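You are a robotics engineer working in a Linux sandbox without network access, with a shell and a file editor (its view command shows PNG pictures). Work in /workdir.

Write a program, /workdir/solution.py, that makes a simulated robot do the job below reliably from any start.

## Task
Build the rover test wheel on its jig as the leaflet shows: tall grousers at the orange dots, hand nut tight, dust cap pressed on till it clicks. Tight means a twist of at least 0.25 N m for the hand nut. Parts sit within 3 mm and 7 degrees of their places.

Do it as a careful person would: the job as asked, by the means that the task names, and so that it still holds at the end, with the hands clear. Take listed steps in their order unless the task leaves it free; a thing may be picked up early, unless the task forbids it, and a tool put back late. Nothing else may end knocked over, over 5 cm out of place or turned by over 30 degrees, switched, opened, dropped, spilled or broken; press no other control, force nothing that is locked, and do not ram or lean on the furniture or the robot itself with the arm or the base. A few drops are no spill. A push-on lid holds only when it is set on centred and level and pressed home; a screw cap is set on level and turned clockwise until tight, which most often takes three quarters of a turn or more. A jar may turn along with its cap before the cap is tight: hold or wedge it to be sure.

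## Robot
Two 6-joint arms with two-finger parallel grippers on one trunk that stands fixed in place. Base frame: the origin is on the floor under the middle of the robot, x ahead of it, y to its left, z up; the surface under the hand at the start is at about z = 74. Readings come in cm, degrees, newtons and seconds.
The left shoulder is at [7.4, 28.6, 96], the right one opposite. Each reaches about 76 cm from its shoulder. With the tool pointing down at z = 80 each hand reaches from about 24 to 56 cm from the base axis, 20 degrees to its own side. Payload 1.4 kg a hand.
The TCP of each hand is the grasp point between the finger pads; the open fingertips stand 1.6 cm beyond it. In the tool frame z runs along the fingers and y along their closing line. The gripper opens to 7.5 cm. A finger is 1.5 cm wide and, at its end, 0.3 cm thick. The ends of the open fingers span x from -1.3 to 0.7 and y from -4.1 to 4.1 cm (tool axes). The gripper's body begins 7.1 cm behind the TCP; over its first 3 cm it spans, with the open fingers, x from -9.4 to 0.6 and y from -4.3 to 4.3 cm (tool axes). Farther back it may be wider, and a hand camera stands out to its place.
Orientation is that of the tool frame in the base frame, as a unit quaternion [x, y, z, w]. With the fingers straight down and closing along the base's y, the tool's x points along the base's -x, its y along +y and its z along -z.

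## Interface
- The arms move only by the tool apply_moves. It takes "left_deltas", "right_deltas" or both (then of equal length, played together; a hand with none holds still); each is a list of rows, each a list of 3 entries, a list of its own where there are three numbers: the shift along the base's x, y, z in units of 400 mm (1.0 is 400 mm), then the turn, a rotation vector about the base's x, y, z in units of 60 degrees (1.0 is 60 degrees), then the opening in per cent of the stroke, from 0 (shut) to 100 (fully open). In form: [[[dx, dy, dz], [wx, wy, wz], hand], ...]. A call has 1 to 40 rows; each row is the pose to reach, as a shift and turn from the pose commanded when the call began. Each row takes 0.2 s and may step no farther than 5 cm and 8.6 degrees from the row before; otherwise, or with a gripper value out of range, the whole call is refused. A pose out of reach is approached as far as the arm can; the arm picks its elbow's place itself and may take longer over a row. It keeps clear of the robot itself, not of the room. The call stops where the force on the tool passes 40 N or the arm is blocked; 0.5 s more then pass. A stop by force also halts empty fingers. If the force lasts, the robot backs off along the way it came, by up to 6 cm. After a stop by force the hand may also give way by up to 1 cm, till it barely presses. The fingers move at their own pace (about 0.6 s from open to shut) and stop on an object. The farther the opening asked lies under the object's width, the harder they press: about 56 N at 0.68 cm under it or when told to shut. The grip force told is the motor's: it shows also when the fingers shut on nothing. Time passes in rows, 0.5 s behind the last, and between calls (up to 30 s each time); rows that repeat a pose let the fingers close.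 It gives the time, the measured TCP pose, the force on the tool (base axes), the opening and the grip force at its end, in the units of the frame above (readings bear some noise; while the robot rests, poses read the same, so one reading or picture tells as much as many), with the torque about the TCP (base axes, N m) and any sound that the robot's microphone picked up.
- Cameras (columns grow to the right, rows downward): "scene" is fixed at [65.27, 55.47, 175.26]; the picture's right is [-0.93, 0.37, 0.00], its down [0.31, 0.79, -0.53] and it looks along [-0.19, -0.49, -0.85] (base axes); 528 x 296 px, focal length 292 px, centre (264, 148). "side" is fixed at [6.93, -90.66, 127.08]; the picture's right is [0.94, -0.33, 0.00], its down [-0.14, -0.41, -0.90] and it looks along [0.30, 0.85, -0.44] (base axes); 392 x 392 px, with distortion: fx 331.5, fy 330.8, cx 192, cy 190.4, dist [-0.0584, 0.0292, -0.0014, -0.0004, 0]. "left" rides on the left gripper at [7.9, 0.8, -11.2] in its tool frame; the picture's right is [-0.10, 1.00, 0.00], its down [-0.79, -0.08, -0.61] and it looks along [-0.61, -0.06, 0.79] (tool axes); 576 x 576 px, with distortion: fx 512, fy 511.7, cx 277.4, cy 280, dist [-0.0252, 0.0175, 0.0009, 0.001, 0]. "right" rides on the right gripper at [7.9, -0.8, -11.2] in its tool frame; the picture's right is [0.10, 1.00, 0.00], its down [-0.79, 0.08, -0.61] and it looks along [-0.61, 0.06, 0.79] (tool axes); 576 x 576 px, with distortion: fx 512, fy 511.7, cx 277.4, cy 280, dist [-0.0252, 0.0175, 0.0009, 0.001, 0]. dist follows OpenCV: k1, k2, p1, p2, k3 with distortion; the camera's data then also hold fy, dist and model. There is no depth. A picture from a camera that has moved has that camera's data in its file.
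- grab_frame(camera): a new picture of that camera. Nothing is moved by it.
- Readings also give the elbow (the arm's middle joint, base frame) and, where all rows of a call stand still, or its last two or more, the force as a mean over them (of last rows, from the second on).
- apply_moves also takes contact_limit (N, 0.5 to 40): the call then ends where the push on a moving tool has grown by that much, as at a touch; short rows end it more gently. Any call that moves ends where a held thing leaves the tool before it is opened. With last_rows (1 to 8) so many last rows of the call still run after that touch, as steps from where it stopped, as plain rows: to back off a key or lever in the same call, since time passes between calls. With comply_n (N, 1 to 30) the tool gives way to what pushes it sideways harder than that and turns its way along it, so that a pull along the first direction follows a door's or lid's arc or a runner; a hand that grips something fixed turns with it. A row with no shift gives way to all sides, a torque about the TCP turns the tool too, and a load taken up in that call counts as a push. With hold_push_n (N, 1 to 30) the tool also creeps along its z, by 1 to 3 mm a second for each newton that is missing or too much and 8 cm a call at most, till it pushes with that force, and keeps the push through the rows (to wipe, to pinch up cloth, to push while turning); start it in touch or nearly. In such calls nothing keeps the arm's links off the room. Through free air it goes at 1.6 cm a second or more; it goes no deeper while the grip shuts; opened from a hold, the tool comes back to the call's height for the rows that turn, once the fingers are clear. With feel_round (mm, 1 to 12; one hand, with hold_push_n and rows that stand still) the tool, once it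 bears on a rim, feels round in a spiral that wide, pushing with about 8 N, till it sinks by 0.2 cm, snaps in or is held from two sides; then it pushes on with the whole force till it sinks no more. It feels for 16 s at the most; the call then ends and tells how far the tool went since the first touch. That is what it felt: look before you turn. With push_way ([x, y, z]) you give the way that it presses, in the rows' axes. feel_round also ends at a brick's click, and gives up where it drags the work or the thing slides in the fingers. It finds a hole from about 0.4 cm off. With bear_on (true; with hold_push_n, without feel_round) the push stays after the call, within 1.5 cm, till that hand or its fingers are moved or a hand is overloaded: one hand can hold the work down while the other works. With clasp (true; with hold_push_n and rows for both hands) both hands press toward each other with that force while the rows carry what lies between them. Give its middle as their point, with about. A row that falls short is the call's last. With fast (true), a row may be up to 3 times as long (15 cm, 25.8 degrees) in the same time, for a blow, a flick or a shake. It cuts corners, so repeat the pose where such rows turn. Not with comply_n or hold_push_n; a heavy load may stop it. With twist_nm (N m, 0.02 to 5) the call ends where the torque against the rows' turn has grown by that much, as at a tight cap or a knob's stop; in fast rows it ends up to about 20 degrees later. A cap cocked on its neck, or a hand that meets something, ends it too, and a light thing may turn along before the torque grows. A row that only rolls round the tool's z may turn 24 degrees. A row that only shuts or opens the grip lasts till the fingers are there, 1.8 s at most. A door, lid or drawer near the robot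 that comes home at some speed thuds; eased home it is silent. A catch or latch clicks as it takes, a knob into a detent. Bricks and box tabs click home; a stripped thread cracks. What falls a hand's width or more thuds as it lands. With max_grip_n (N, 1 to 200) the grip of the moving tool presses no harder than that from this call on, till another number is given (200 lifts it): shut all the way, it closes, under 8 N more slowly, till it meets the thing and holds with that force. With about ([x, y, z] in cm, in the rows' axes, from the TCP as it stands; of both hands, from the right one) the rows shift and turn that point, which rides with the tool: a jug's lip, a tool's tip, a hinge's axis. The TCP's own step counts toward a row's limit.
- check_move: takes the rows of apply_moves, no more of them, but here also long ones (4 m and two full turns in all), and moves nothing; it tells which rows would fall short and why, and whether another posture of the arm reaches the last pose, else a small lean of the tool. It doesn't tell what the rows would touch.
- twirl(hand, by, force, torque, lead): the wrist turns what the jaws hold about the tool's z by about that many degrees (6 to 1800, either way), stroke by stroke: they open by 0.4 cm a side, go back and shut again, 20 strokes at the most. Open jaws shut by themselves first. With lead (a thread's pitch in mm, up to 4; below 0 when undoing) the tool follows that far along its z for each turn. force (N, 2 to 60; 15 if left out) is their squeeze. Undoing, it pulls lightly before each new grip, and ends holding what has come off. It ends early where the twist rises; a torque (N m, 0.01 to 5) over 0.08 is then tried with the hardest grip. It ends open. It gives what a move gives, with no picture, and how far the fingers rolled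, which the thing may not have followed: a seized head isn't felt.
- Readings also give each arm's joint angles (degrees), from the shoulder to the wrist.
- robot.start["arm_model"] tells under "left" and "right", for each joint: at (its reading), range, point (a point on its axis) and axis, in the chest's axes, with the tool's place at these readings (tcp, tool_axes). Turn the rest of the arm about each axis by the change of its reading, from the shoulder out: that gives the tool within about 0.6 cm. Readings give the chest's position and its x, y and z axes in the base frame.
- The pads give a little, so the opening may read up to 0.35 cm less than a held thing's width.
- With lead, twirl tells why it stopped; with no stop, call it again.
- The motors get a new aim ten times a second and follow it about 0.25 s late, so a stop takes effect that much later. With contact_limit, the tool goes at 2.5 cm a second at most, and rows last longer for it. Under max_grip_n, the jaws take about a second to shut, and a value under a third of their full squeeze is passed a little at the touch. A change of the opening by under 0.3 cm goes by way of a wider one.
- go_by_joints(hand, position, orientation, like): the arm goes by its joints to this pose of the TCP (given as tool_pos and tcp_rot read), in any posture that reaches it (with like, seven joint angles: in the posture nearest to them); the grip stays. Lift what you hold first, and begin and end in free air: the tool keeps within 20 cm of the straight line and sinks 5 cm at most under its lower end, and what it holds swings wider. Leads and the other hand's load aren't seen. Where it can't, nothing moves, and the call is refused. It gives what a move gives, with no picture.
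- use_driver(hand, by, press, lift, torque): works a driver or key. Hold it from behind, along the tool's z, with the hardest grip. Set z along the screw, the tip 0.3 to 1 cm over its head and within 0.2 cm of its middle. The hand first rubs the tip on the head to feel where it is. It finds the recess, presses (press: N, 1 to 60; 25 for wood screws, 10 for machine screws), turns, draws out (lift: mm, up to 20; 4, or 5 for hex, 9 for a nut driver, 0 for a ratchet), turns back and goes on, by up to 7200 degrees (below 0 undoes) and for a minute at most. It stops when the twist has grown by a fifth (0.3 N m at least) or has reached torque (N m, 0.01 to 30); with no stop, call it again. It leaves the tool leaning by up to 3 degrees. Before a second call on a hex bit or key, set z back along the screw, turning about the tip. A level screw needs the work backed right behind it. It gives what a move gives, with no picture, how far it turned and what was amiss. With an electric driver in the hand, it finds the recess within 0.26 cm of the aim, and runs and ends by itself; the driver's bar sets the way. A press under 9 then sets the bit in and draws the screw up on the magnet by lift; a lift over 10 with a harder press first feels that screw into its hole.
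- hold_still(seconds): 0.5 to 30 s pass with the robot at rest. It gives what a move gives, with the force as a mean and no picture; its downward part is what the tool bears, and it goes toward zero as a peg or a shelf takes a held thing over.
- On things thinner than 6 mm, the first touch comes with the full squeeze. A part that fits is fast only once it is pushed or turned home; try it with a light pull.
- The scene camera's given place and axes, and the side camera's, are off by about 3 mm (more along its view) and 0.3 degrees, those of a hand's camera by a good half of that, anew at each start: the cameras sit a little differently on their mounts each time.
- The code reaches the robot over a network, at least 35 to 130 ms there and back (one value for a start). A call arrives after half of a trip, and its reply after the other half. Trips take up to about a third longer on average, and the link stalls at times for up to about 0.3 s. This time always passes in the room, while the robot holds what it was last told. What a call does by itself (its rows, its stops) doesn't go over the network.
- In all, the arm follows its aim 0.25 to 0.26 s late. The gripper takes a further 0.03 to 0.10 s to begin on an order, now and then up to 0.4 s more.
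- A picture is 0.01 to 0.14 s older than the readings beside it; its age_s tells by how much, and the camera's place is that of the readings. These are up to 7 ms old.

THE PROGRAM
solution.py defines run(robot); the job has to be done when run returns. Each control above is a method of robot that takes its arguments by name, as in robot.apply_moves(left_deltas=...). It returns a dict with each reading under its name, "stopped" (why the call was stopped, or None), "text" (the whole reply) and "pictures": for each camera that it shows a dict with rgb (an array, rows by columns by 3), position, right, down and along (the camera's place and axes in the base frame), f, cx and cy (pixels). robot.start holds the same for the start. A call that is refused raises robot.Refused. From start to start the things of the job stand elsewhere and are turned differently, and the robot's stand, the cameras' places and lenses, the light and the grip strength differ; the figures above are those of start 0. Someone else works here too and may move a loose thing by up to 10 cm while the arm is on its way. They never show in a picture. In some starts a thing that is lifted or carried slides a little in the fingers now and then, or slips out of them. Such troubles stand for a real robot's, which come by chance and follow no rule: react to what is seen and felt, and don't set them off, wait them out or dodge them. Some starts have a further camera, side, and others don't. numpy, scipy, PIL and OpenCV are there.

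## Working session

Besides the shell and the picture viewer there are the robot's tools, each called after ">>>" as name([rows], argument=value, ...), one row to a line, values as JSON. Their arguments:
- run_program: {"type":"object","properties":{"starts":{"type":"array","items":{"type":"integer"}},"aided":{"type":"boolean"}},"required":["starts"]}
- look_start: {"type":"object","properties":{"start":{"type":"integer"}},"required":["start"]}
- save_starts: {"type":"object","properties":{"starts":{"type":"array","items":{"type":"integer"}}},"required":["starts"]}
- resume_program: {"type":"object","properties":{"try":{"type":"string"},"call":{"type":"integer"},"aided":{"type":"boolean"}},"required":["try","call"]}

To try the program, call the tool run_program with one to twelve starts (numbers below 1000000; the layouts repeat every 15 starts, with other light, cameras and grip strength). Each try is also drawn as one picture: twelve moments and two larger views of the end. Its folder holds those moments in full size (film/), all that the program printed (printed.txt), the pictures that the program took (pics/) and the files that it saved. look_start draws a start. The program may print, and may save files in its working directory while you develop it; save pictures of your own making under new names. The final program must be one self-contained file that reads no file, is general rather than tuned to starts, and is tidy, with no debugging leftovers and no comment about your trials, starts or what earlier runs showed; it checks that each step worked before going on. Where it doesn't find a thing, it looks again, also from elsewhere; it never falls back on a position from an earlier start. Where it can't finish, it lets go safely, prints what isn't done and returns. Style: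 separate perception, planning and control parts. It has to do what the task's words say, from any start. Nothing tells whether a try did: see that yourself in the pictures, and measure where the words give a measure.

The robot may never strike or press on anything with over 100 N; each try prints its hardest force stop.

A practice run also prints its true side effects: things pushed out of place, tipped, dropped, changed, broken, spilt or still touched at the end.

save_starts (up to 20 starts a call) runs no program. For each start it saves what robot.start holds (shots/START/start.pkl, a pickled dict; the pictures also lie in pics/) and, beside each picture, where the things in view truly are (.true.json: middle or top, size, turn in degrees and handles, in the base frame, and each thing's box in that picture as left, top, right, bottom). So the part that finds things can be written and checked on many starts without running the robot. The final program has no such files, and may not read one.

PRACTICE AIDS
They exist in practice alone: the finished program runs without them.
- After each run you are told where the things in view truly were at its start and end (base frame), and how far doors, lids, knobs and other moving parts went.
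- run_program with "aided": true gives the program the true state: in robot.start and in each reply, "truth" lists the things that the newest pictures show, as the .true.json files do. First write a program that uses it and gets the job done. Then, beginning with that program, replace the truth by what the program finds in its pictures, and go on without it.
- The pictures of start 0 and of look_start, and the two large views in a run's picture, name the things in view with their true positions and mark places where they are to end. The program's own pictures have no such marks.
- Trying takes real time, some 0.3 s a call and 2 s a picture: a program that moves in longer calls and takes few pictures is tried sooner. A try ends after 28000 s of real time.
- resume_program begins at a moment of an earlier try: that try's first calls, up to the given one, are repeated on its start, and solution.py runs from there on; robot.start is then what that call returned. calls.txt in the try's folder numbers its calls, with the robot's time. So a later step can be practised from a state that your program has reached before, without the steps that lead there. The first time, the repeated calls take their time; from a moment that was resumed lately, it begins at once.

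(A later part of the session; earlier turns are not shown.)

```bash
cd /workdir; ls; wc -l src/*.py; cat dev.py; cat devtail.py; cat ed.py
```

```text
cal.py
cmp.py
dev.py
devtail.py
drumT.pkl
dry.py
dry2.py
ed.py
err_006_start0.pkl
err_006_start2.pkl
kin0.py
lags.py
lib0.py
looks.py
n.pkl
old
pics
runs
shots
show.py
snap.py
solution.py
src
start0
tile.py
v
   161 src/a_geometry.py
   122 src/b_robot.py
   234 src/c_parts.py
   326 src/d_vision.py
   421 src/e_bench.py
   398 src/f_planning.py
   199 src/g_control.py
   405 src/h_task.py
  2266 total
import glob,pickle,sys
def source(parts='abcdefghij'):
    return ''.join(open(f).read() for f in sorted(glob.glob('/workdir/src/*.py')) if f.split('/')[-1][0] in parts)
def load(g,parts='abcdefghij'):
    open('/tmp/_all.py','w').write(source(parts)); exec(compile(source(parts),'/tmp/_all.py','exec'),g)
    g['np'].set_printoptions(precision=2,suppress=True,linewidth=170)
def start(s): return pickle.load(open(f'/workdir/shots/{s}/start.pkl','rb'))
def overlay(g,view,things,size=400,pad=10,others=(),box=None):
    import numpy as np, cv2
    P=[];F=[]
    for t in things:
        pts,found,n,sg,seen=g['match_edges'](view,t,[*view.hand,*others],2)
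        u=view.project(g['transform'](t.pose,pts)); P.append(u); F.append(np.nan_to_num(np.linalg.norm(found-u,axis=1),nan=9)<1)
    P=np.vstack(P) if P else np.zeros((0,2)); F=np.concatenate(F) if F else []
    if box is not None: c,h=np.array(box[:2],float),box[2]
    elif len(P): c=(P.min(0)+P.max(0))/2; h=(P.max(0)-P.min(0)).max()/2+pad
    else: c,h=np.array([288,288.]),288
    z=size/(2*h); M=np.array([[z,0,size/2-z*c[0]],[0,z,size/2-z*c[1]]])
    im=cv2.warpAffine((255*(np.clip(view.image[:,:,::-1],0,255)/255)**.8).astype('uint8'),M,(size,size),flags=cv2.INTER_CUBIC)
    for u,f in zip(P,F): cv2.circle(im,tuple(np.round((M@np.r_[u,1])*16).astype(int).tolist()),16,(0,255,0) if f else (255,0,255),-1,cv2.LINE_AA,4)
    return im
def build(main=None):
    s=source()
    if main is None: s=s.replace('def run(robot):','def main(robot):')
    else: s=s.replace('def run(robot):','def _run(robot):')+'\n'+open(main).read()
    open('/workdir/solution.py','w').write(s+open('/workdir/devtail.py').read())
class Done(BaseException): pass
class Replay:
    """plays a recorded run back"""
    class Refused(Exception): pass
    def __init__(s,run,upto=10**9):
        s.start,s.log=pickle.load(open(f'/workdir/runs/{run}/log.pkl','rb')); s.k=0; s.upto=upto
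        s.pics=[f for f in sorted(glob.glob(f'/workdir/runs/{run}/pics/*.png'),key=lambda f:int(f.split('/')[-1].split('_')[0])) if not f.split('/')[-1].startswith('000_')]; s.p=0
    def __getattr__(s,name):
        def call(**kw):
            import cv2,copy
            if s.k>=min(len(s.log),s.upto): raise Done()
            n,k,r=s.log[s.k]
            if n!=name: print('replay diverges at',s.k,n,name); raise Done()
            s.k+=1; r=copy.deepcopy(r)
            for c,p in r['pictures'].items():
                assert c in s.pics[s.p]; p['rgb']=cv2.imread(s.pics[s.p])[:,:,::-1].copy(); s.p+=1
            return r
        return call
def load_dev(g,main=None):
    s=source().replace('def run(robot):','def main(robot):' if main is None else 'def _run(robot):')+('\n'+open(main).read() if main else '')+open('/workdir/devtail.py').read()
    open('/tmp/_all.py','w').write(s); g['ECHO']=True; exec(compile(s,'/tmp/_all.py','exec'),g)
def truth(s):
    import json
    T={}
    for f in glob.glob(f'/workdir/shots/{s%15}/pics/*.true.json'):
        for t in json.load(open(f))['things']: T[(t['name'],tuple(t['centre']))]=t
    return list(T.values())
class Fake:
    """kinematic stand-in: no physics, start pictures only"""
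    class Refused(Exception): pass
    def __init__(s,g,st): s.g=g; s.start=st; s.r=dict(st); s.t=0; s.rows=0
    def apply_moves(s,**kw):
        g=s.g; np=g['np']; R=g['Rotation']
        for side in ('left','right'):
            rows=kw.get(side+'_deltas')
            if rows:
                P=np.array([[0,0,0]]+[r[0] for r in rows])*40; W=R.from_rotvec(np.array([[0,0,0]]+[r[1] for r in rows])*60,degrees=True)
                assert len(rows)<=40 and np.linalg.norm(np.diff(P,axis=0),axis=1).max()<=5 and np.degrees((W[1:]*W[:-1].inv()).magnitude()).max()<=8.6,(np.diff(P,axis=0),np.degrees((W[1:]*W[:-1].inv()).magnitude()))
                s.r[side+'_tool_pos']=list(s.r[side+'_tool_pos']+P[-1]); s.r[side+'_tcp_rot']=list((W[-1]*R.from_quat(s.r[side+'_tcp_rot'])).as_quat()); s.r[side+'_grip_width']=rows[-1][2]*.075
                s.t+=.2*len(rows)+.6
        return dict(s.r,stopped=None,text='',time=s.t,pictures={})
    def grab_frame(s,camera): return dict(pictures={camera:s.start['pictures'][camera]},text='',stopped=None)
def restore(g,start,L):
    """bench, eyes, view and held part of a saved look"""
    S={s.name:s for s in g['STEPS']}
    cal=g['Calibration'](start,L['jig']); cal.state,cal.covariance,cal.seen_at=L['cal'][0].copy(),L['cal'][1].copy(),dict(L['cal'][2])
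    b=g['Bench'](L['jig']); T=lambda t:g['Thing'](S[t[0]],t[1].copy(),t[2])
    b.mounted=[T(t) for t in L['mounted']]; b.loose=[T(t) for t in L['loose']]
    v=g['HandView'](L['picture'],L['side'],L['joints'],L['camera'],L['opening'],L['load']); v.set_tool(L['tool'])
    return g['Eyes'](cal,b),v,L['held'] and T(L['held'])
def looks(run): return pickle.load(open(f'/workdir/runs/{run}/looks.pkl','rb'))


# ---------------------------------------------------------------- development only
import pickle, time, traceback
np.set_printoptions(precision=2, suppress=True, linewidth=170)
LOG = []
def note(*a):
    s = ' '.join(f'{x:.2f}' if isinstance(x, float) else str(x) for x in a)
    s = f'[{len(LOG)} t{LOG[-1][2].get("time", 0) if LOG else 0:.0f} cpu{time.process_time():.0f}] ' + s
    if globals().get('ECHO'): print(s)
    else: open('notes.txt', 'a').write(s + '\n')
class Logged:
    def __init__(s, robot):
        s.robot, s.start, s.Refused, s.t = robot, robot.start, robot.Refused, 0
    def __getattr__(s, name):
        def call(**kw):
            r = getattr(s.robot, name)(**kw); s.t = r.get('time', s.t)
            slim = dict(r, time=s.t, pictures={c: {k: v for k, v in p.items() if k != 'rgb'} for c, p in r.get('pictures', {}).items()})
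            LOG.append((name, kw, slim))
            if r.get('stopped') or 'out of reach' in r['text']: note('STOP', r.get('stopped'), [l for l in r['text'].split('\n') if 'out of reach' in l][:1])
            snd = [l for l in r['text'].split('\n') if any(w in l for w in ('sound', 'heard', 'click', 'thud', 'crack'))]
            if snd: note('SOUND', snd)
            return r
        return call
def truly(job, arm, goal):
    T = job.link.readings.get('truth')
    if not T: return
    sh = arm.held.shape; mine = transform(arm.tool @ arm.held.pose, [sh.middle])[0]; want = transform(goal, [sh.middle])[0]
    t = [t for t in T if sh.name in t['name']]
    if not t: return
    t = min(t, key=lambda t: norm(mine - t['centre'])); j = job.bench.jig.pose[:3, 3]
    hub = np.array([min((45.5, 50.5, 55.5), key=lambda x: abs(x - j[0])), min((-6.8, -1.8, 3.2, 8.2), key=lambda y: abs(y - j[1])), 75])
    rel = (t['centre'] - hub) - (mine - j)
    if sh in GROUSERS:
        d = [t for t in T if t['name'] == 'wheel drum']
        if not d: return
        a = d[0]['yaw'] + 18; a += 36 * round(wrap(math.degrees(math.atan2(*(want - j)[1::-1])) - a) / 36)
        rel = (t['centre'] - transform(shift(*d[0]['centre'][:2], 75) @ turn(Z, a), [(7.975 + sh.middle[0], 0, want[2] - 75)])[0]) - (mine - want)
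    note('  TRUE-mine', goal[:3, :3].T @ rel, 'z', t['centre'][2], 'tilt', t['tilt'], 'cam', unit(goal[:3, :3].T @ (mine - (arm.tool @ arm.camera)[:3, 3])))
SNAPS = {}
def snapshot(job):
    th = lambda t: t and (t.shape.name, t.pose.copy(), t.seat)
    c, b = job.calibration, job.bench
    SNAPS[len(LOG)] = dict(cal=(c.state.copy(), c.covariance.copy(), dict(c.seen_at)), mounted=[th(t) for t in b.mounted], loose=[th(t) for t in b.loose],
        empty={s.name: [STEPS[s].index(x) for x in v] for s, v in job.empty.items()},
        arms=[(a.command, a.aim, a.ways, a.camera, a.asked_opening, th(a.held), a.bearing) for a in job.arms])
def resumed(robot, run, call):
    start, _ = pickle.load(open(f'/workdir/runs/{run}/log.pkl', 'rb')); snap = pickle.load(open(f'/workdir/runs/{run}/snaps.pkl', 'rb'))[call]
    now, robot.start = robot.start, start
    job = Job(robot); job.link.readings.update(now)
    S = {s.name: s for s in STEPS}; T = lambda t: t and Thing(S[t[0]], t[1].copy(), t[2])
    c, b = job.calibration, job.bench
    c.state, c.covariance, c.seen_at = snap['cal']
    b.mounted, b.loose = [T(t) for t in snap['mounted']], [T(t) for t in snap['loose']]
    job.eyes.reseat(); job.empty = {S[n]: [STEPS[S[n]][k] for k in v] for n, v in snap['empty'].items()}
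    for a, v in zip(job.arms, snap['arms']):
        a.command, a.aim, a.ways, a.camera, a.asked_opening, held, a.bearing = v; a.held = T(held)
    return job
def hooked(pick):
    def call(job, move):
        snapshot(job); note('snap', len(LOG)); r = pick(job, move); snapshot(job); return r
    return call
Job.pick = hooked(Job.pick)
def run(robot):
    logged = Logged(robot)
    try: main(logged)
    except Exception: print(traceback.format_exc()[-900:]); note(traceback.format_exc())
    finally:
        if not globals().get('ECHO'): pickle.dump((logged.start, LOG), open('log.pkl', 'wb')); pickle.dump(SNAPS, open('snaps.pkl', 'wb'))
def edit(p,*pairs):
    p='/workdir/src/'+[f for f in sorted(__import__('os').listdir('/workdir/src')) if f.startswith(p)][0]
    s=open(p).read()
    for a,b in pairs:
        if isinstance(a,tuple): i=s.index(a[0]); j=s.index(a[1],i) if a[1] else len(s); s=s[:i]+b+s[j:]; continue
        assert s.count(a)==1,(p,a,s.count(a))
        s=s.replace(a,b)
    open(p,'w').write(s)
```

```bash
cd /workdir; cat src/a_geometry.py src/b_robot.py src/c_parts.py
```

```text
"""Builds the rover test wheel on its jig.

The parts of this file: geometry, models, perception, planning, control and the task.
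Lengths are in cm and angles in degrees; poses are 4x4 matrices in the base frame.
"""
import itertools
import math

import cv2
import numpy as np
from scipy.optimize import linear_sum_assignment
from scipy.spatial import ConvexHull
from scipy.spatial.transform import Rotation


class Trouble(Exception):
    """A step did not work out."""


# ======================================================================================
# Geometry
# ======================================================================================

X, Y, Z = 0, 1, 2
RAD = math.pi / 180
inv = np.linalg.inv
norm = np.linalg.norm


def shift(x=0.0, y=0.0, z=0.0):
    pose = np.eye(4)
    pose[:3, 3] = x, y, z
    return pose


def turn(axis, angle):
    """The turn about a coordinate axis; an array of angles gives an array of poses."""
    angle = np.asarray(angle, float) * RAD
    pose = np.tile(np.eye(4), angle.shape + (1, 1))
    i, j = (axis + 1) % 3, (axis + 2) % 3
    pose[..., i, i] = pose[..., j, j] = np.cos(angle)
    pose[..., j, i] = np.sin(angle)
    pose[..., i, j] = -np.sin(angle)
    return pose


def pose_from(rotation, position):
    pose = shift(*position)
    pose[:3, :3] = rotation
    return pose


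def nudge(vector):
    """The pose of a shift and a rotation vector."""
    return pose_from(Rotation.from_rotvec(vector[3:], degrees=True).as_matrix(), vector[:3])


def offset(pose):
    """The shift and the rotation vector of a pose."""
    return np.r_[pose[:3, 3], Rotation.from_matrix(pose[:3, :3]).as_rotvec(degrees=True)]


def transform(pose, points):
    return np.asarray(points) @ np.swapaxes(pose[..., :3, :3], -1, -2) + pose[..., None, :3, 3]


def skew(v):
    return np.array([[0, -v[2], v[1]], [v[2], 0, -v[0]], [-v[1], v[0], 0]])


def adjoint(pose):
    """Carries a nudge in the pose's own frame over to its parent's frame."""
    rotation = pose[:3, :3]
    return np.block([[rotation, skew(pose[:3, 3]) @ rotation * RAD], [np.zeros((3, 3)), rotation]])


def unit(vectors):
    return vectors / np.maximum(norm(vectors, axis=-1, keepdims=True), 1e-9)


def wrap(angle, period=360.0):
    return (angle + period / 2) % period - period / 2


def yaw_of(pose):
    return math.degrees(math.atan2(pose[1, 0], pose[0, 0]))


def tilt_of(pose):
    return math.degrees(math.acos(np.clip(pose[2, 2], -1, 1)))


def distance(a, b):
    return float(norm(a[:3, 3] - b[:3, 3]))


def blend(a, b, share):
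    """The pose that lies the given share of the way from a to b."""
    return a @ nudge(share * offset(inv(a) @ b))


class Convex:
    """A convex solid, given by its corners."""

    def __init__(self, corners):
        self.corners = np.array(corners, float)
        self.planes = np.unique(ConvexHull(self.corners).equations.round(4), axis=0)

    def distance(self, points):
        return (points @ self.planes[:, :3].T + self.planes[:, 3]).max(-1)

    def hides(self, points, eye, margin):
        """Which points lie behind or in the solid, grown by the margin, as seen from the eye."""
        height = points @ self.planes[:, :3].T + self.planes[:, 3] - margin
        rate = (eye - points) @ self.planes[:, :3].T
        crossing = -height / np.where(np.abs(rate) < 1e-9, 1e-9, rate)
        enters = np.where(rate < 0, crossing, 0).max(1)
        leaves = np.where(rate >= 0, crossing, 1).min(1)
        return np.maximum(enters, 0) < np.minimum(leaves, 1)

    def moved(self, pose):
        return Convex(transform(pose, self.corners))


def box(xs, ys, zs):
    return Convex(list(itertools.product(xs, ys, zs)))


def polygon(radius, z, count):
    """The corners of a regular polygon, one of whose sides faces along x."""
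    angles = (np.arange(count) + 0.5) * 2 * math.pi / count
    return np.c_[radius * np.cos(angles), radius * np.sin(angles), np.full(count, z)]


def prism(levels, count=24):
    """A solid through regular polygons, each given as (radius, z)."""
    return Convex(np.vstack([polygon(radius, z, count) for radius, z in levels]))


def line(a, b, count):
    """Points along an edge, each with the edge's direction."""
    a, b = np.array(a, float), np.array(b, float)
    shares = (np.arange(count) + 1) / (count + 1)
    return np.c_[a + shares[:, None] * (b - a), np.tile(unit(b - a), (count, 1))]


def arc(radius, z, count, start=0.0, end=360.0):
    """Points along an arc about the z axis, each with the arc's direction."""
    angles = (start + (end - start) * (np.arange(count) + 0.5) / count) * RAD
    way = np.sign(end - start)
    cos, sin = np.cos(angles), np.sin(angles)
    return np.c_[radius * cos, radius * sin, np.full(count, z), -way * sin, way * cos, 0 * angles]


def moved_edge(pose, edge):
    return np.c_[transform(pose, edge[:, :3]), edge[:, 3:6] @ pose[:3, :3].T]


def around(count, *edges):
    """The edges, repeated evenly round the z axis."""
    return np.vstack([moved_edge(turn(Z, 360 * k / count), np.vstack(edges)) for k in range(count)])


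# ======================================================================================
# Models: the robot
# ======================================================================================

SIDES = {"left": 1, "right": -1}
STROKE = 7.5
DOWN = turn(Y, 180)


class Kinematics:
    """An arm's chain. Its joints: swing, shoulder, elbow, wrist pitch, wrist yaw and roll."""

    AXES = (Z, Y, Y, Y, Z, X)
    LINKS = (shift(), shift(x=2.0), shift(z=26.4), shift(24.5, 0, 6.0), shift(x=7.4), shift())
    TOOL = shift(16.6, 0, -4.4) @ turn(Y, 90)
    LOW = np.array([-148, -88, -88, -88, -88, -118.0])
    HIGH = np.array([148, 118, 85, 88, 88, 118.0])
    STRETCHED = -90 + math.degrees(math.atan2(6.0, 24.5))

    def __init__(self, side, readings):
        chest = Rotation.from_matrix(np.transpose(readings["chest axes"])).as_matrix()
        self.base = pose_from(chest, readings["chest position"]) @ shift(6, 30 * SIDES[side], 0)

    def frames(self, joints):
        """The frames of the six joints and of the tool."""
        pose, frames = self.base, []
        for k, (link, axis) in enumerate(zip(self.LINKS, self.AXES)):
            pose = pose @ link @ turn(axis, joints[..., k])
            frames.append(pose)
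        return frames + [pose @ self.TOOL]

    def forward(self, joints):
        return self.frames(joints)[-1]

    def inverse(self, tool):
        """The joints for tool poses, with the elbow up; NaN where the arm is too short."""
        wrist = inv(self.base) @ tool @ inv(self.TOOL)
        swing = np.arctan2(wrist[..., 1, 3], wrist[..., 0, 3]) / RAD
        wrist = turn(Z, -swing) @ wrist
        pitch = np.arctan2(-wrist[..., 2, 0], wrist[..., 0, 0]) / RAD
        yaw = np.arcsin(np.clip(wrist[..., 1, 0], -1, 1)) / RAD
        roll = np.arctan2(-wrist[..., 1, 2], wrist[..., 1, 1]) / RAD
        ahead = wrist[..., 0, 3] - self.LINKS[1][0, 3] - self.LINKS[4][0, 3] * np.cos(pitch * RAD)
        above = wrist[..., 2, 3] + self.LINKS[4][0, 3] * np.sin(pitch * RAD)
        upper, fore = norm(self.LINKS[2][:3, 3]), norm(self.LINKS[3][:3, 3])
        cos = (ahead ** 2 + above ** 2 - upper ** 2 - fore ** 2) / (2 * upper * fore)
        bend = np.arccos(np.where(np.abs(cos) <= 1, cos, np.nan))
        shoulder = (np.arctan2(ahead, above) - np.arctan2(fore * np.sin(bend), upper + fore * cos)) / RAD
        elbow = bend / RAD + self.STRETCHED
        return np.stack([swing, shoulder, elbow, wrap(pitch - shoulder - elbow), yaw, roll], -1)

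    def slack(self, joints):
        """How far the joints are from their limits and from a stretched arm."""
        low = np.maximum(self.LOW, [-180, -180, self.STRETCHED + 12, -180, -180, -180])
        return np.nan_to_num(np.minimum(joints - low, self.HIGH - joints).min(-1), nan=-90.0)

    def jacobian(self, joints):
        """The tool's nudge, in its own frame, for a degree of each joint."""
        *frames, tool = self.frames(joints)
        return np.transpose([adjoint(inv(tool) @ f)[:, 3 + axis] for f, axis in zip(frames, self.AXES)])

    def torques(self, joints, point, force):
        """The torque (N m) on each joint of a force (N) that acts at a point of the tool frame."""
        *frames, tool = self.frames(joints)
        return moments(frames, tool @ shift(*point), force)

    def gravity(self, joints, load):
        """The torque on each joint of the arm's weight and of a load, given as its place and weight."""
        *frames, tool = self.frames(joints)
        weights = ((frames[2], 14.7, 1), (frames[3], 6.9, 2), (frames[4], 4.4, 3),
                   (tool @ shift(-4.0, 0, -11), 9.8, 5), (tool @ shift(*load[0]), load[1], 5))
        return sum(moments(frames, place, (0, 0, -weight)) * (np.arange(6) <= last) for place, weight, last in weights)


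def moments(frames, place, force):
    return np.stack([(np.cross((place - frame)[..., :3, 3], force) * frame[..., :3, axis]).sum(-1)
                     for frame, axis in zip(frames, Kinematics.AXES)], -1) / 100


# A finger, level by level from its tip: tool z, tool x of its slanted edge, thickness.
FINGER = ((1.6, -0.55, 0.25), (0.0, -1.9, 0.45), (-1.3, -3.0, 0.65), (-3.6, -5.1, 1.55),
          (-5.3, -9.2, 2.2), (-7.0, -9.4, 2.2))
FINGER_FRONT = 0.65
PAD = np.array([-0.15, 0.0, 0.85])


def finger_solids(sign):
    """The finger on one side, with its pad in the plane y = 0."""
    rings = [[(x, sign * y, z) for x in (back, FINGER_FRONT) for y in (0, thickness)]
             for z, back, thickness in FINGER]
    return [Convex(a + b) for a, b in zip(rings, rings[1:])]


def balls(a, b, radius):
    """A row of spheres (x, y, z, radius) from a to b."""
    count = 1 + math.ceil(norm(np.subtract(b, a)) / max(1.3 * radius, 0.5))
    return np.c_[np.linspace(a, b, count), np.full(count, radius)]


def finger_balls():
    levels = np.array(FINGER)[::-1]
    rows = []
    for z in (1.45, 0.9, 0.3, -0.4, -1.3, -2.3, -3.4, -4.7, -6.1):
        back, thickness = (np.interp(z, levels[:, 0], levels[:, k]) for k in (1, 2))
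        radius = thickness / 2
        rows.append(balls((back + radius, radius, z), (FINGER_FRONT - radius, radius, z), radius))
    return np.vstack(rows)


FINGER_SOLIDS = {sign: finger_solids(sign) for sign in (1, -1)}
FINGER_BALLS = finger_balls()
BODY_BALLS = np.vstack([balls((x, -3, -8.4), (x, 3, -8.4), 1.5) for x in (-8, -5.6, -3.2, -0.8)]
                       + [balls((-4.4, 0, -11), (-4.4, 0, -19), 3.1), balls((0, 0, -12.4), (7, 0, -12), 1.0),
                          balls((8.7, -0.8, -11.8), (8.7, 0.8, -11.8), 1.8)])
LINK_BALLS = {1: balls((0, 0, 0), (0, 0, 26.4), 4.2), 2: balls((0, 0, 6), (24.5, 0, 6), 3.6),
              3: np.vstack([balls((7.4, 0, 4), (7.4, 0, 7.5), 3.3), balls((0, 0, 0), (2, 0, 4), 3.4)])}


HAND_BALLS = np.vstack([FINGER_BALLS, FINGER_BALLS * (1, -1, 1, 1), BODY_BALLS])
HAND_SLIDES = np.repeat([0.5, -0.5, 0.0], [len(FINGER_BALLS), len(FINGER_BALLS), len(BODY_BALLS)])


# ======================================================================================
# Models: the parts
# ======================================================================================

TABLE_Z, MAT_Z = 74.0, 75.0


class Shape:
    """What a kind of part looks like and how much room it takes.

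    Each edge is a pair: the picture feature that is higher on the edge's left, and points
    along the edge. A small part is also known by its outline, in its colour if it has one.
    """

    def __init__(self, name, solids, edges=(), outline=None, period=0.0, lying=(), weight=0.0, bore=None):
        self.name, self.solids, self.edges = name, solids, list(edges)
        self.outline, self.colour = outline, None if outline == "any" else outline
        self.period, self.weight, self.bore = period, weight, bore
        self.corners = np.vstack([solid.corners for solid in solids])
        self.low, self.high = self.corners.min(0), self.corners.max(0)
        self.middle = (self.low + self.high) / 2
        self.radius = norm(self.corners - self.middle, axis=1).max()
        if period == 360:
            self.symmetries = turn(X, [0, 180])
        else:
            self.symmetries = turn(Z, np.arange(0, 360, period or 15))
        self.stances = [shift(z=-transform(pose, self.corners)[:, 2].min()) @ pose
                        for pose in (np.eye(4), *lying)]

    def stance_of(self, pose):
        """The number of the stance that is nearest to the pose."""
        ups = (pose @ self.symmetries)[:, 2, :3]
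        return int(np.argmax([(ups @ stance[2, :3]).max() for stance in self.stances]))

    def turned_like(self, pose, like):
        """Of the poses in which the part looks as it does at this one, the nearest to another."""
        if not self.period:
            return pose @ turn(Z, yaw_of(inv(pose) @ like))
        return max(pose @ self.symmetries, key=lambda twin: np.trace(like[:3, :3].T @ twin[:3, :3]))

    def distance(self, points):
        return np.min([solid.distance(points) for solid in self.solids], axis=0)

    def hides(self, points, eye, margin):
        return np.any([solid.hides(points, eye, margin) for solid in self.solids], axis=0)


def pentagon_edges(apothem, z, count):
    half = apothem * math.tan(36 * RAD)
    return around(5, line((apothem, -half, z), (apothem, half, z), count))


def pentagon(apothem, z):
    return apothem / math.cos(36 * RAD), z


def hole(edge):
    return edge * (1, 1, 1, -1, -1, -1)


def hoop(inner, outer, low, high, count):
    sector = Convex([(r * math.cos(a), r * math.sin(a), z) for r in (inner, outer)
                     for a in (0, 2 * math.pi / count) for z in (low, high)])
    return [sector.moved(turn(Z, 360 * k / count)) for k in range(count)]


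def spokes(half_width, low, high, first):
    spoke = box((2.0, 7.7), (-half_width, half_width), (low, high))
    return [spoke.moved(turn(Z, first + 72 * k)) for k in range(5)]


def spoke_edges(half_width, z, first):
    sides = np.vstack([line((2.7, -half_width, z), (6.9, -half_width, z), 9),
                       line((6.9, half_width, z), (2.7, half_width, z), 9)])
    return around(5, moved_edge(turn(Z, first), sides))


DISC_TOP, COLLAR_TOP, SHAFT_TOP, STUD_TOP = 1.2, 4.0, 9.96, 13.8
DRUM_HEIGHT, DRUM_HUB = 6.0, 3.0
GROUSER_HALF, HEAD_THICKNESS, HEAD_WIDTH, BLADE_WIDTH = 2.775, 0.35, 1.4, 0.4


def jig_shape():
    rim, apothem, shoulder = 8.0, 1.39, SHAFT_TOP - 0.39
    corner = pentagon(apothem, 0)[0] * np.array([math.cos(36 * RAD), math.sin(36 * RAD)])
    solids = [prism([(rim, 0), (rim, DISC_TOP)], 48), prism([(2.5, DISC_TOP), (2.5, COLLAR_TOP)]),
              prism([pentagon(apothem, COLLAR_TOP), pentagon(apothem, shoulder), pentagon(1.23, SHAFT_TOP)], 5),
              prism([(0.5, SHAFT_TOP), (0.5, STUD_TOP)], 12)]
    edges = [("any", arc(rim, DISC_TOP, 90)),
             ("bright", around(5, moved_edge(shift(x=6.2), arc(0.495, DISC_TOP + 0.24, 10)))),
             ("bright", arc(2.5, COLLAR_TOP, 40)),
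             ("any", around(5, line((*corner, COLLAR_TOP), (*corner, shoulder), 8))),
             ("any", pentagon_edges(1.23, SHAFT_TOP, 5)), ("any", arc(0.4, STUD_TOP, 10))]
    return Shape("jig", solids, edges, period=72)


def holders_shape():
    """The row of slotted blocks on the mat, in the jig's frame."""
    near, far, half, z = -16.6, -14.4, 1.1, 1.37
    side = [(far, half), (near, half), (near, 0.3), (-15.3, 0.3), (-15.3, 0.8), (-14.7, 0.8)]
    top = side + [(x, -y) for x, y in side[::-1]]
    foot = [((far, half), (near, half)), ((near, half), (near, 0.3))]
    foot += [((a[0], -a[1]), (b[0], -b[1])) for a, b in foot]
    edge = np.vstack([line((*a, level), (*b, level), round(2.4 * math.dist(a, b)))
                      for level, pairs in ((z, zip(top, top[1:] + top[:1])), (0, foot)) for a, b in pairs])
    places = [shift(y=sign * (10 + 5.5 * k)) for sign in (1, -1) for k in range(5)]
    return Shape("holders", [box((near, far), (-half, half), (0, z)).moved(place) for place in places],
                 [("any", np.vstack([moved_edge(place, edge) for place in places]))])


def drum_shape():
    outer, inner, z = 8.73, 7.6, DRUM_HEIGHT
    slot = [(outer, -0.25), (8.4, -0.25), (8.4, -0.75), (7.9, -0.75), (7.9, 0.75), (8.4, 0.75), (8.4, 0.25),
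            (outer, 0.25)]
    slot_edges = [line((*a, z), (*b, z), n) for a, b, n in zip(slot, slot[1:], (1, 2, 2, 6, 2, 2, 1))]
    necks = [line((outer, -0.25, 0.6), (outer, -0.25, z), 5), line((outer, 0.25, z), (outer, 0.25, 0.6), 5)]
    solids = (hoop(inner + 0.1, outer, 0, z, 20) + spokes(0.7, z - 1, z, 0)
              + [prism([(2.48, z - DRUM_HUB), (2.48, z)])])
    edges = [("bright", around(10, *slot_edges, arc(outer, z, 10, 4, 32))), ("bright", spoke_edges(0.7, z, 0)),
             ("bright", around(5, arc(2.48, z, 3, 25, 47), line((-inner, -1, z), (-inner, 1, z), 5))),
             ("bright", hole(pentagon_edges(1.43, z, 5))), ("any", around(10, *necks)),
             ("warm", around(5, moved_edge(shift(x=6.8), arc(0.51, z, 12))))]
    return Shape("wheel drum", solids, edges, period=72, weight=0.43)


def cover_shape():
    solids = hoop(7.55, 9.0, 0, 0.4, 20) + spokes(0.58, 0, 0.4, 36) + [prism([(2.38, 0), (2.38, 1.6)])]
    edges = [("any", arc(9.0, 0.4, 100)), ("any", around(5, arc(7.5, 0.4, 12, 26, -26))),
             ("any", spoke_edges(0.58, 0.4, 36)), ("any", arc(2.38, 1.6, 30)),
             ("any", hole(pentagon_edges(1.435, 1.6, 5)))]
    return Shape("wheel cover", solids, edges, period=72, weight=0.07)


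def grouser_shape(name, length, colour):
    """A T-section: the back of its head is the plane x = 0, and its blade points along x."""
    def bar(back, front, width):
        ends = ((GROUSER_HALF, 0.1), (GROUSER_HALF - 0.16, 0.0))
        return Convex([(x, y * (width / 2 - cut), sign * z) for z, cut in ends for sign in (1, -1)
                       for x in (back + cut, front - cut) for y in (1, -1)])

    lean = math.degrees(math.atan2((HEAD_WIDTH - BLADE_WIDTH) / 2, length - HEAD_THICKNESS))
    solids = [bar(0, HEAD_THICKNESS, HEAD_WIDTH), bar(0.1, length, BLADE_WIDTH)]
    return Shape(name, solids, outline=colour, period=360, weight=0.01,
                 lying=(turn(Y, -90), turn(Y, lean) @ turn(X, 90)))


def ring_shape(name, outline, radius, bore, height, chamfer, weight, boss=0.0):
    """A turned part with chamfered rims. Up to the height of its boss it is only half as wide."""
    solids = [prism([(radius - chamfer, boss), (radius, boss + chamfer),
                     (radius, height - chamfer), (radius - chamfer, height)], 40)]
    solids += [prism([(radius / 2, 0), (radius / 2, boss)], 12)] if boss else []
    edges = [("any", arc(radius - chamfer, height, round(24 * radius)))]
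    edges += [("bright", hole(arc(bore, height, round(16 + 12 * bore))))] if bore else []
    return Shape(name, solids, edges, outline, weight=weight, bore=polygon(bore, height, 24) if bore else None)


JIG, HOLDERS, DRUM, COVER = jig_shape(), holders_shape(), drum_shape(), cover_shape()
TALL = grouser_shape("tall grouser", 3.0, "orange")
SHORT = grouser_shape("short grouser", 2.1, "blue")
SPACER = ring_shape("hub spacer", "yellow", 2.5, 1.815, 1.6, 0.03, 0.05)
WASHER = ring_shape("washer", "any", 1.9, 0.68, 0.6, 0.045, 0.03)
NUT = ring_shape("hand nut", "red", 1.97, 0.53, 1.9, 0.035, 0.03, boss=0.55)
CAP = ring_shape("dust cap", "yellow", 1.0, 0, 1.7, 0.12, 0.005)
GROUSERS = (TALL, SHORT)
WASHER_POST = 1.0

# Heights of the parts' feet over the jig's foot when the wheel is built.
SPACER_Z = COLLAR_TOP
DRUM_Z = SPACER_Z + SPACER.high[Z] + DRUM_HUB - DRUM_HEIGHT
COVER_Z = DRUM_Z + DRUM_HEIGHT
WASHER_Z = COVER_Z + COVER.high[Z]
NUT_Z = WASHER_Z + WASHER.high[Z]
CAP_Z = NUT_Z + NUT.high[Z]
THREAD_LENGTH, THREAD_PITCH = 0.85, 0.15


def fingertips_shape():
    """The ends of the open fingers, in the tool frame, with the edges that the hand's camera sees."""
    y = STROKE / 2
    outline = [(0.7, y + 0.66, -1.25), (0.7, y + 0.24, 1.5), (0.55, y + 0.22, 1.66), (0.55, y + 0.02, 1.66),
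               (-0.5, y, 1.66), (-1.85, y, 0.06), (-2.95, y, -1.25)]
    edge = np.vstack([line(a, b, n) for a, b, n in zip(outline, outline[1:], (20, 0, 5, 8, 10, 8))])
    edges = [("dark", edge), ("dark", hole(edge * (1, -1, 1, 1, -1, 1)))]
    return Shape("fingertips", [box((-1, 0), (-1, 1), (-6, -5))], edges)


FINGERTIPS = fingertips_shape()
FINGERS = {sign: Shape("finger", solids) for sign, solids in FINGER_SOLIDS.items()}


class Seat:
    """A part's place in the jig's frame, and the way there from above.

    Over that place, `entry` is the height at which the part meets its guide, `clear` the height at
    which it may move sideways, and `drops` are the heights at which it may be let go. `play` is how
    far off it may be aimed.
    """

    def __init__(self, shape, pose, entry, clear, drops, play):
        self.shape, self.pose, self.play = shape, pose, play
        self.entry, self.clear, self.drops = entry, clear, drops


def axle_seat(shape, foot, entry, drops):
    return Seat(shape, shift(z=foot), entry - foot, STUD_TOP + 0.7 - foot, drops, 0.08 if entry == STUD_TOP else 0.2)


def slot_seat(shape, angle):
    pose = turn(Z, angle) @ shift(7.975, 0, DRUM_Z + 0.4 + GROUSER_HALF)
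    return Seat(shape, pose, DRUM_HEIGHT - 0.4, DRUM_HEIGHT + 0.3, (2.4,), 0.08)


# The leaflet's steps. The drum's orange dots are on its spokes, which lie at multiples of 72 degrees.
STEPS = {SPACER: [axle_seat(SPACER, SPACER_Z, SHAFT_TOP, (0.1, 1.0, 2.0, 3.0))],
         DRUM: [axle_seat(DRUM, DRUM_Z, SHAFT_TOP + DRUM_HUB - DRUM_HEIGHT, (0.0,))],
         TALL: [slot_seat(TALL, 72 * k) for k in range(5)],
         SHORT: [slot_seat(SHORT, 72 * k + 36) for k in range(5)],
         COVER: [axle_seat(COVER, COVER_Z, SHAFT_TOP, (0.0,))],
         WASHER: [axle_seat(WASHER, WASHER_Z, STUD_TOP, (0.8,))],
         NUT: [axle_seat(NUT, NUT_Z, STUD_TOP, (THREAD_LENGTH + 0.2,))],
         CAP: [axle_seat(CAP, CAP_Z, STUD_TOP, (0.2,))]}


class Thing:
    """A part at a pose. Once it is on the jig, `seat` is its place in the jig's frame."""

    def __init__(self, shape, pose, seat=None):
        self.shape, self.pose, self.seat = shape, pose, seat

    @property
    def middle(self):
        return transform(self.pose, [self.shape.middle])[0]
```

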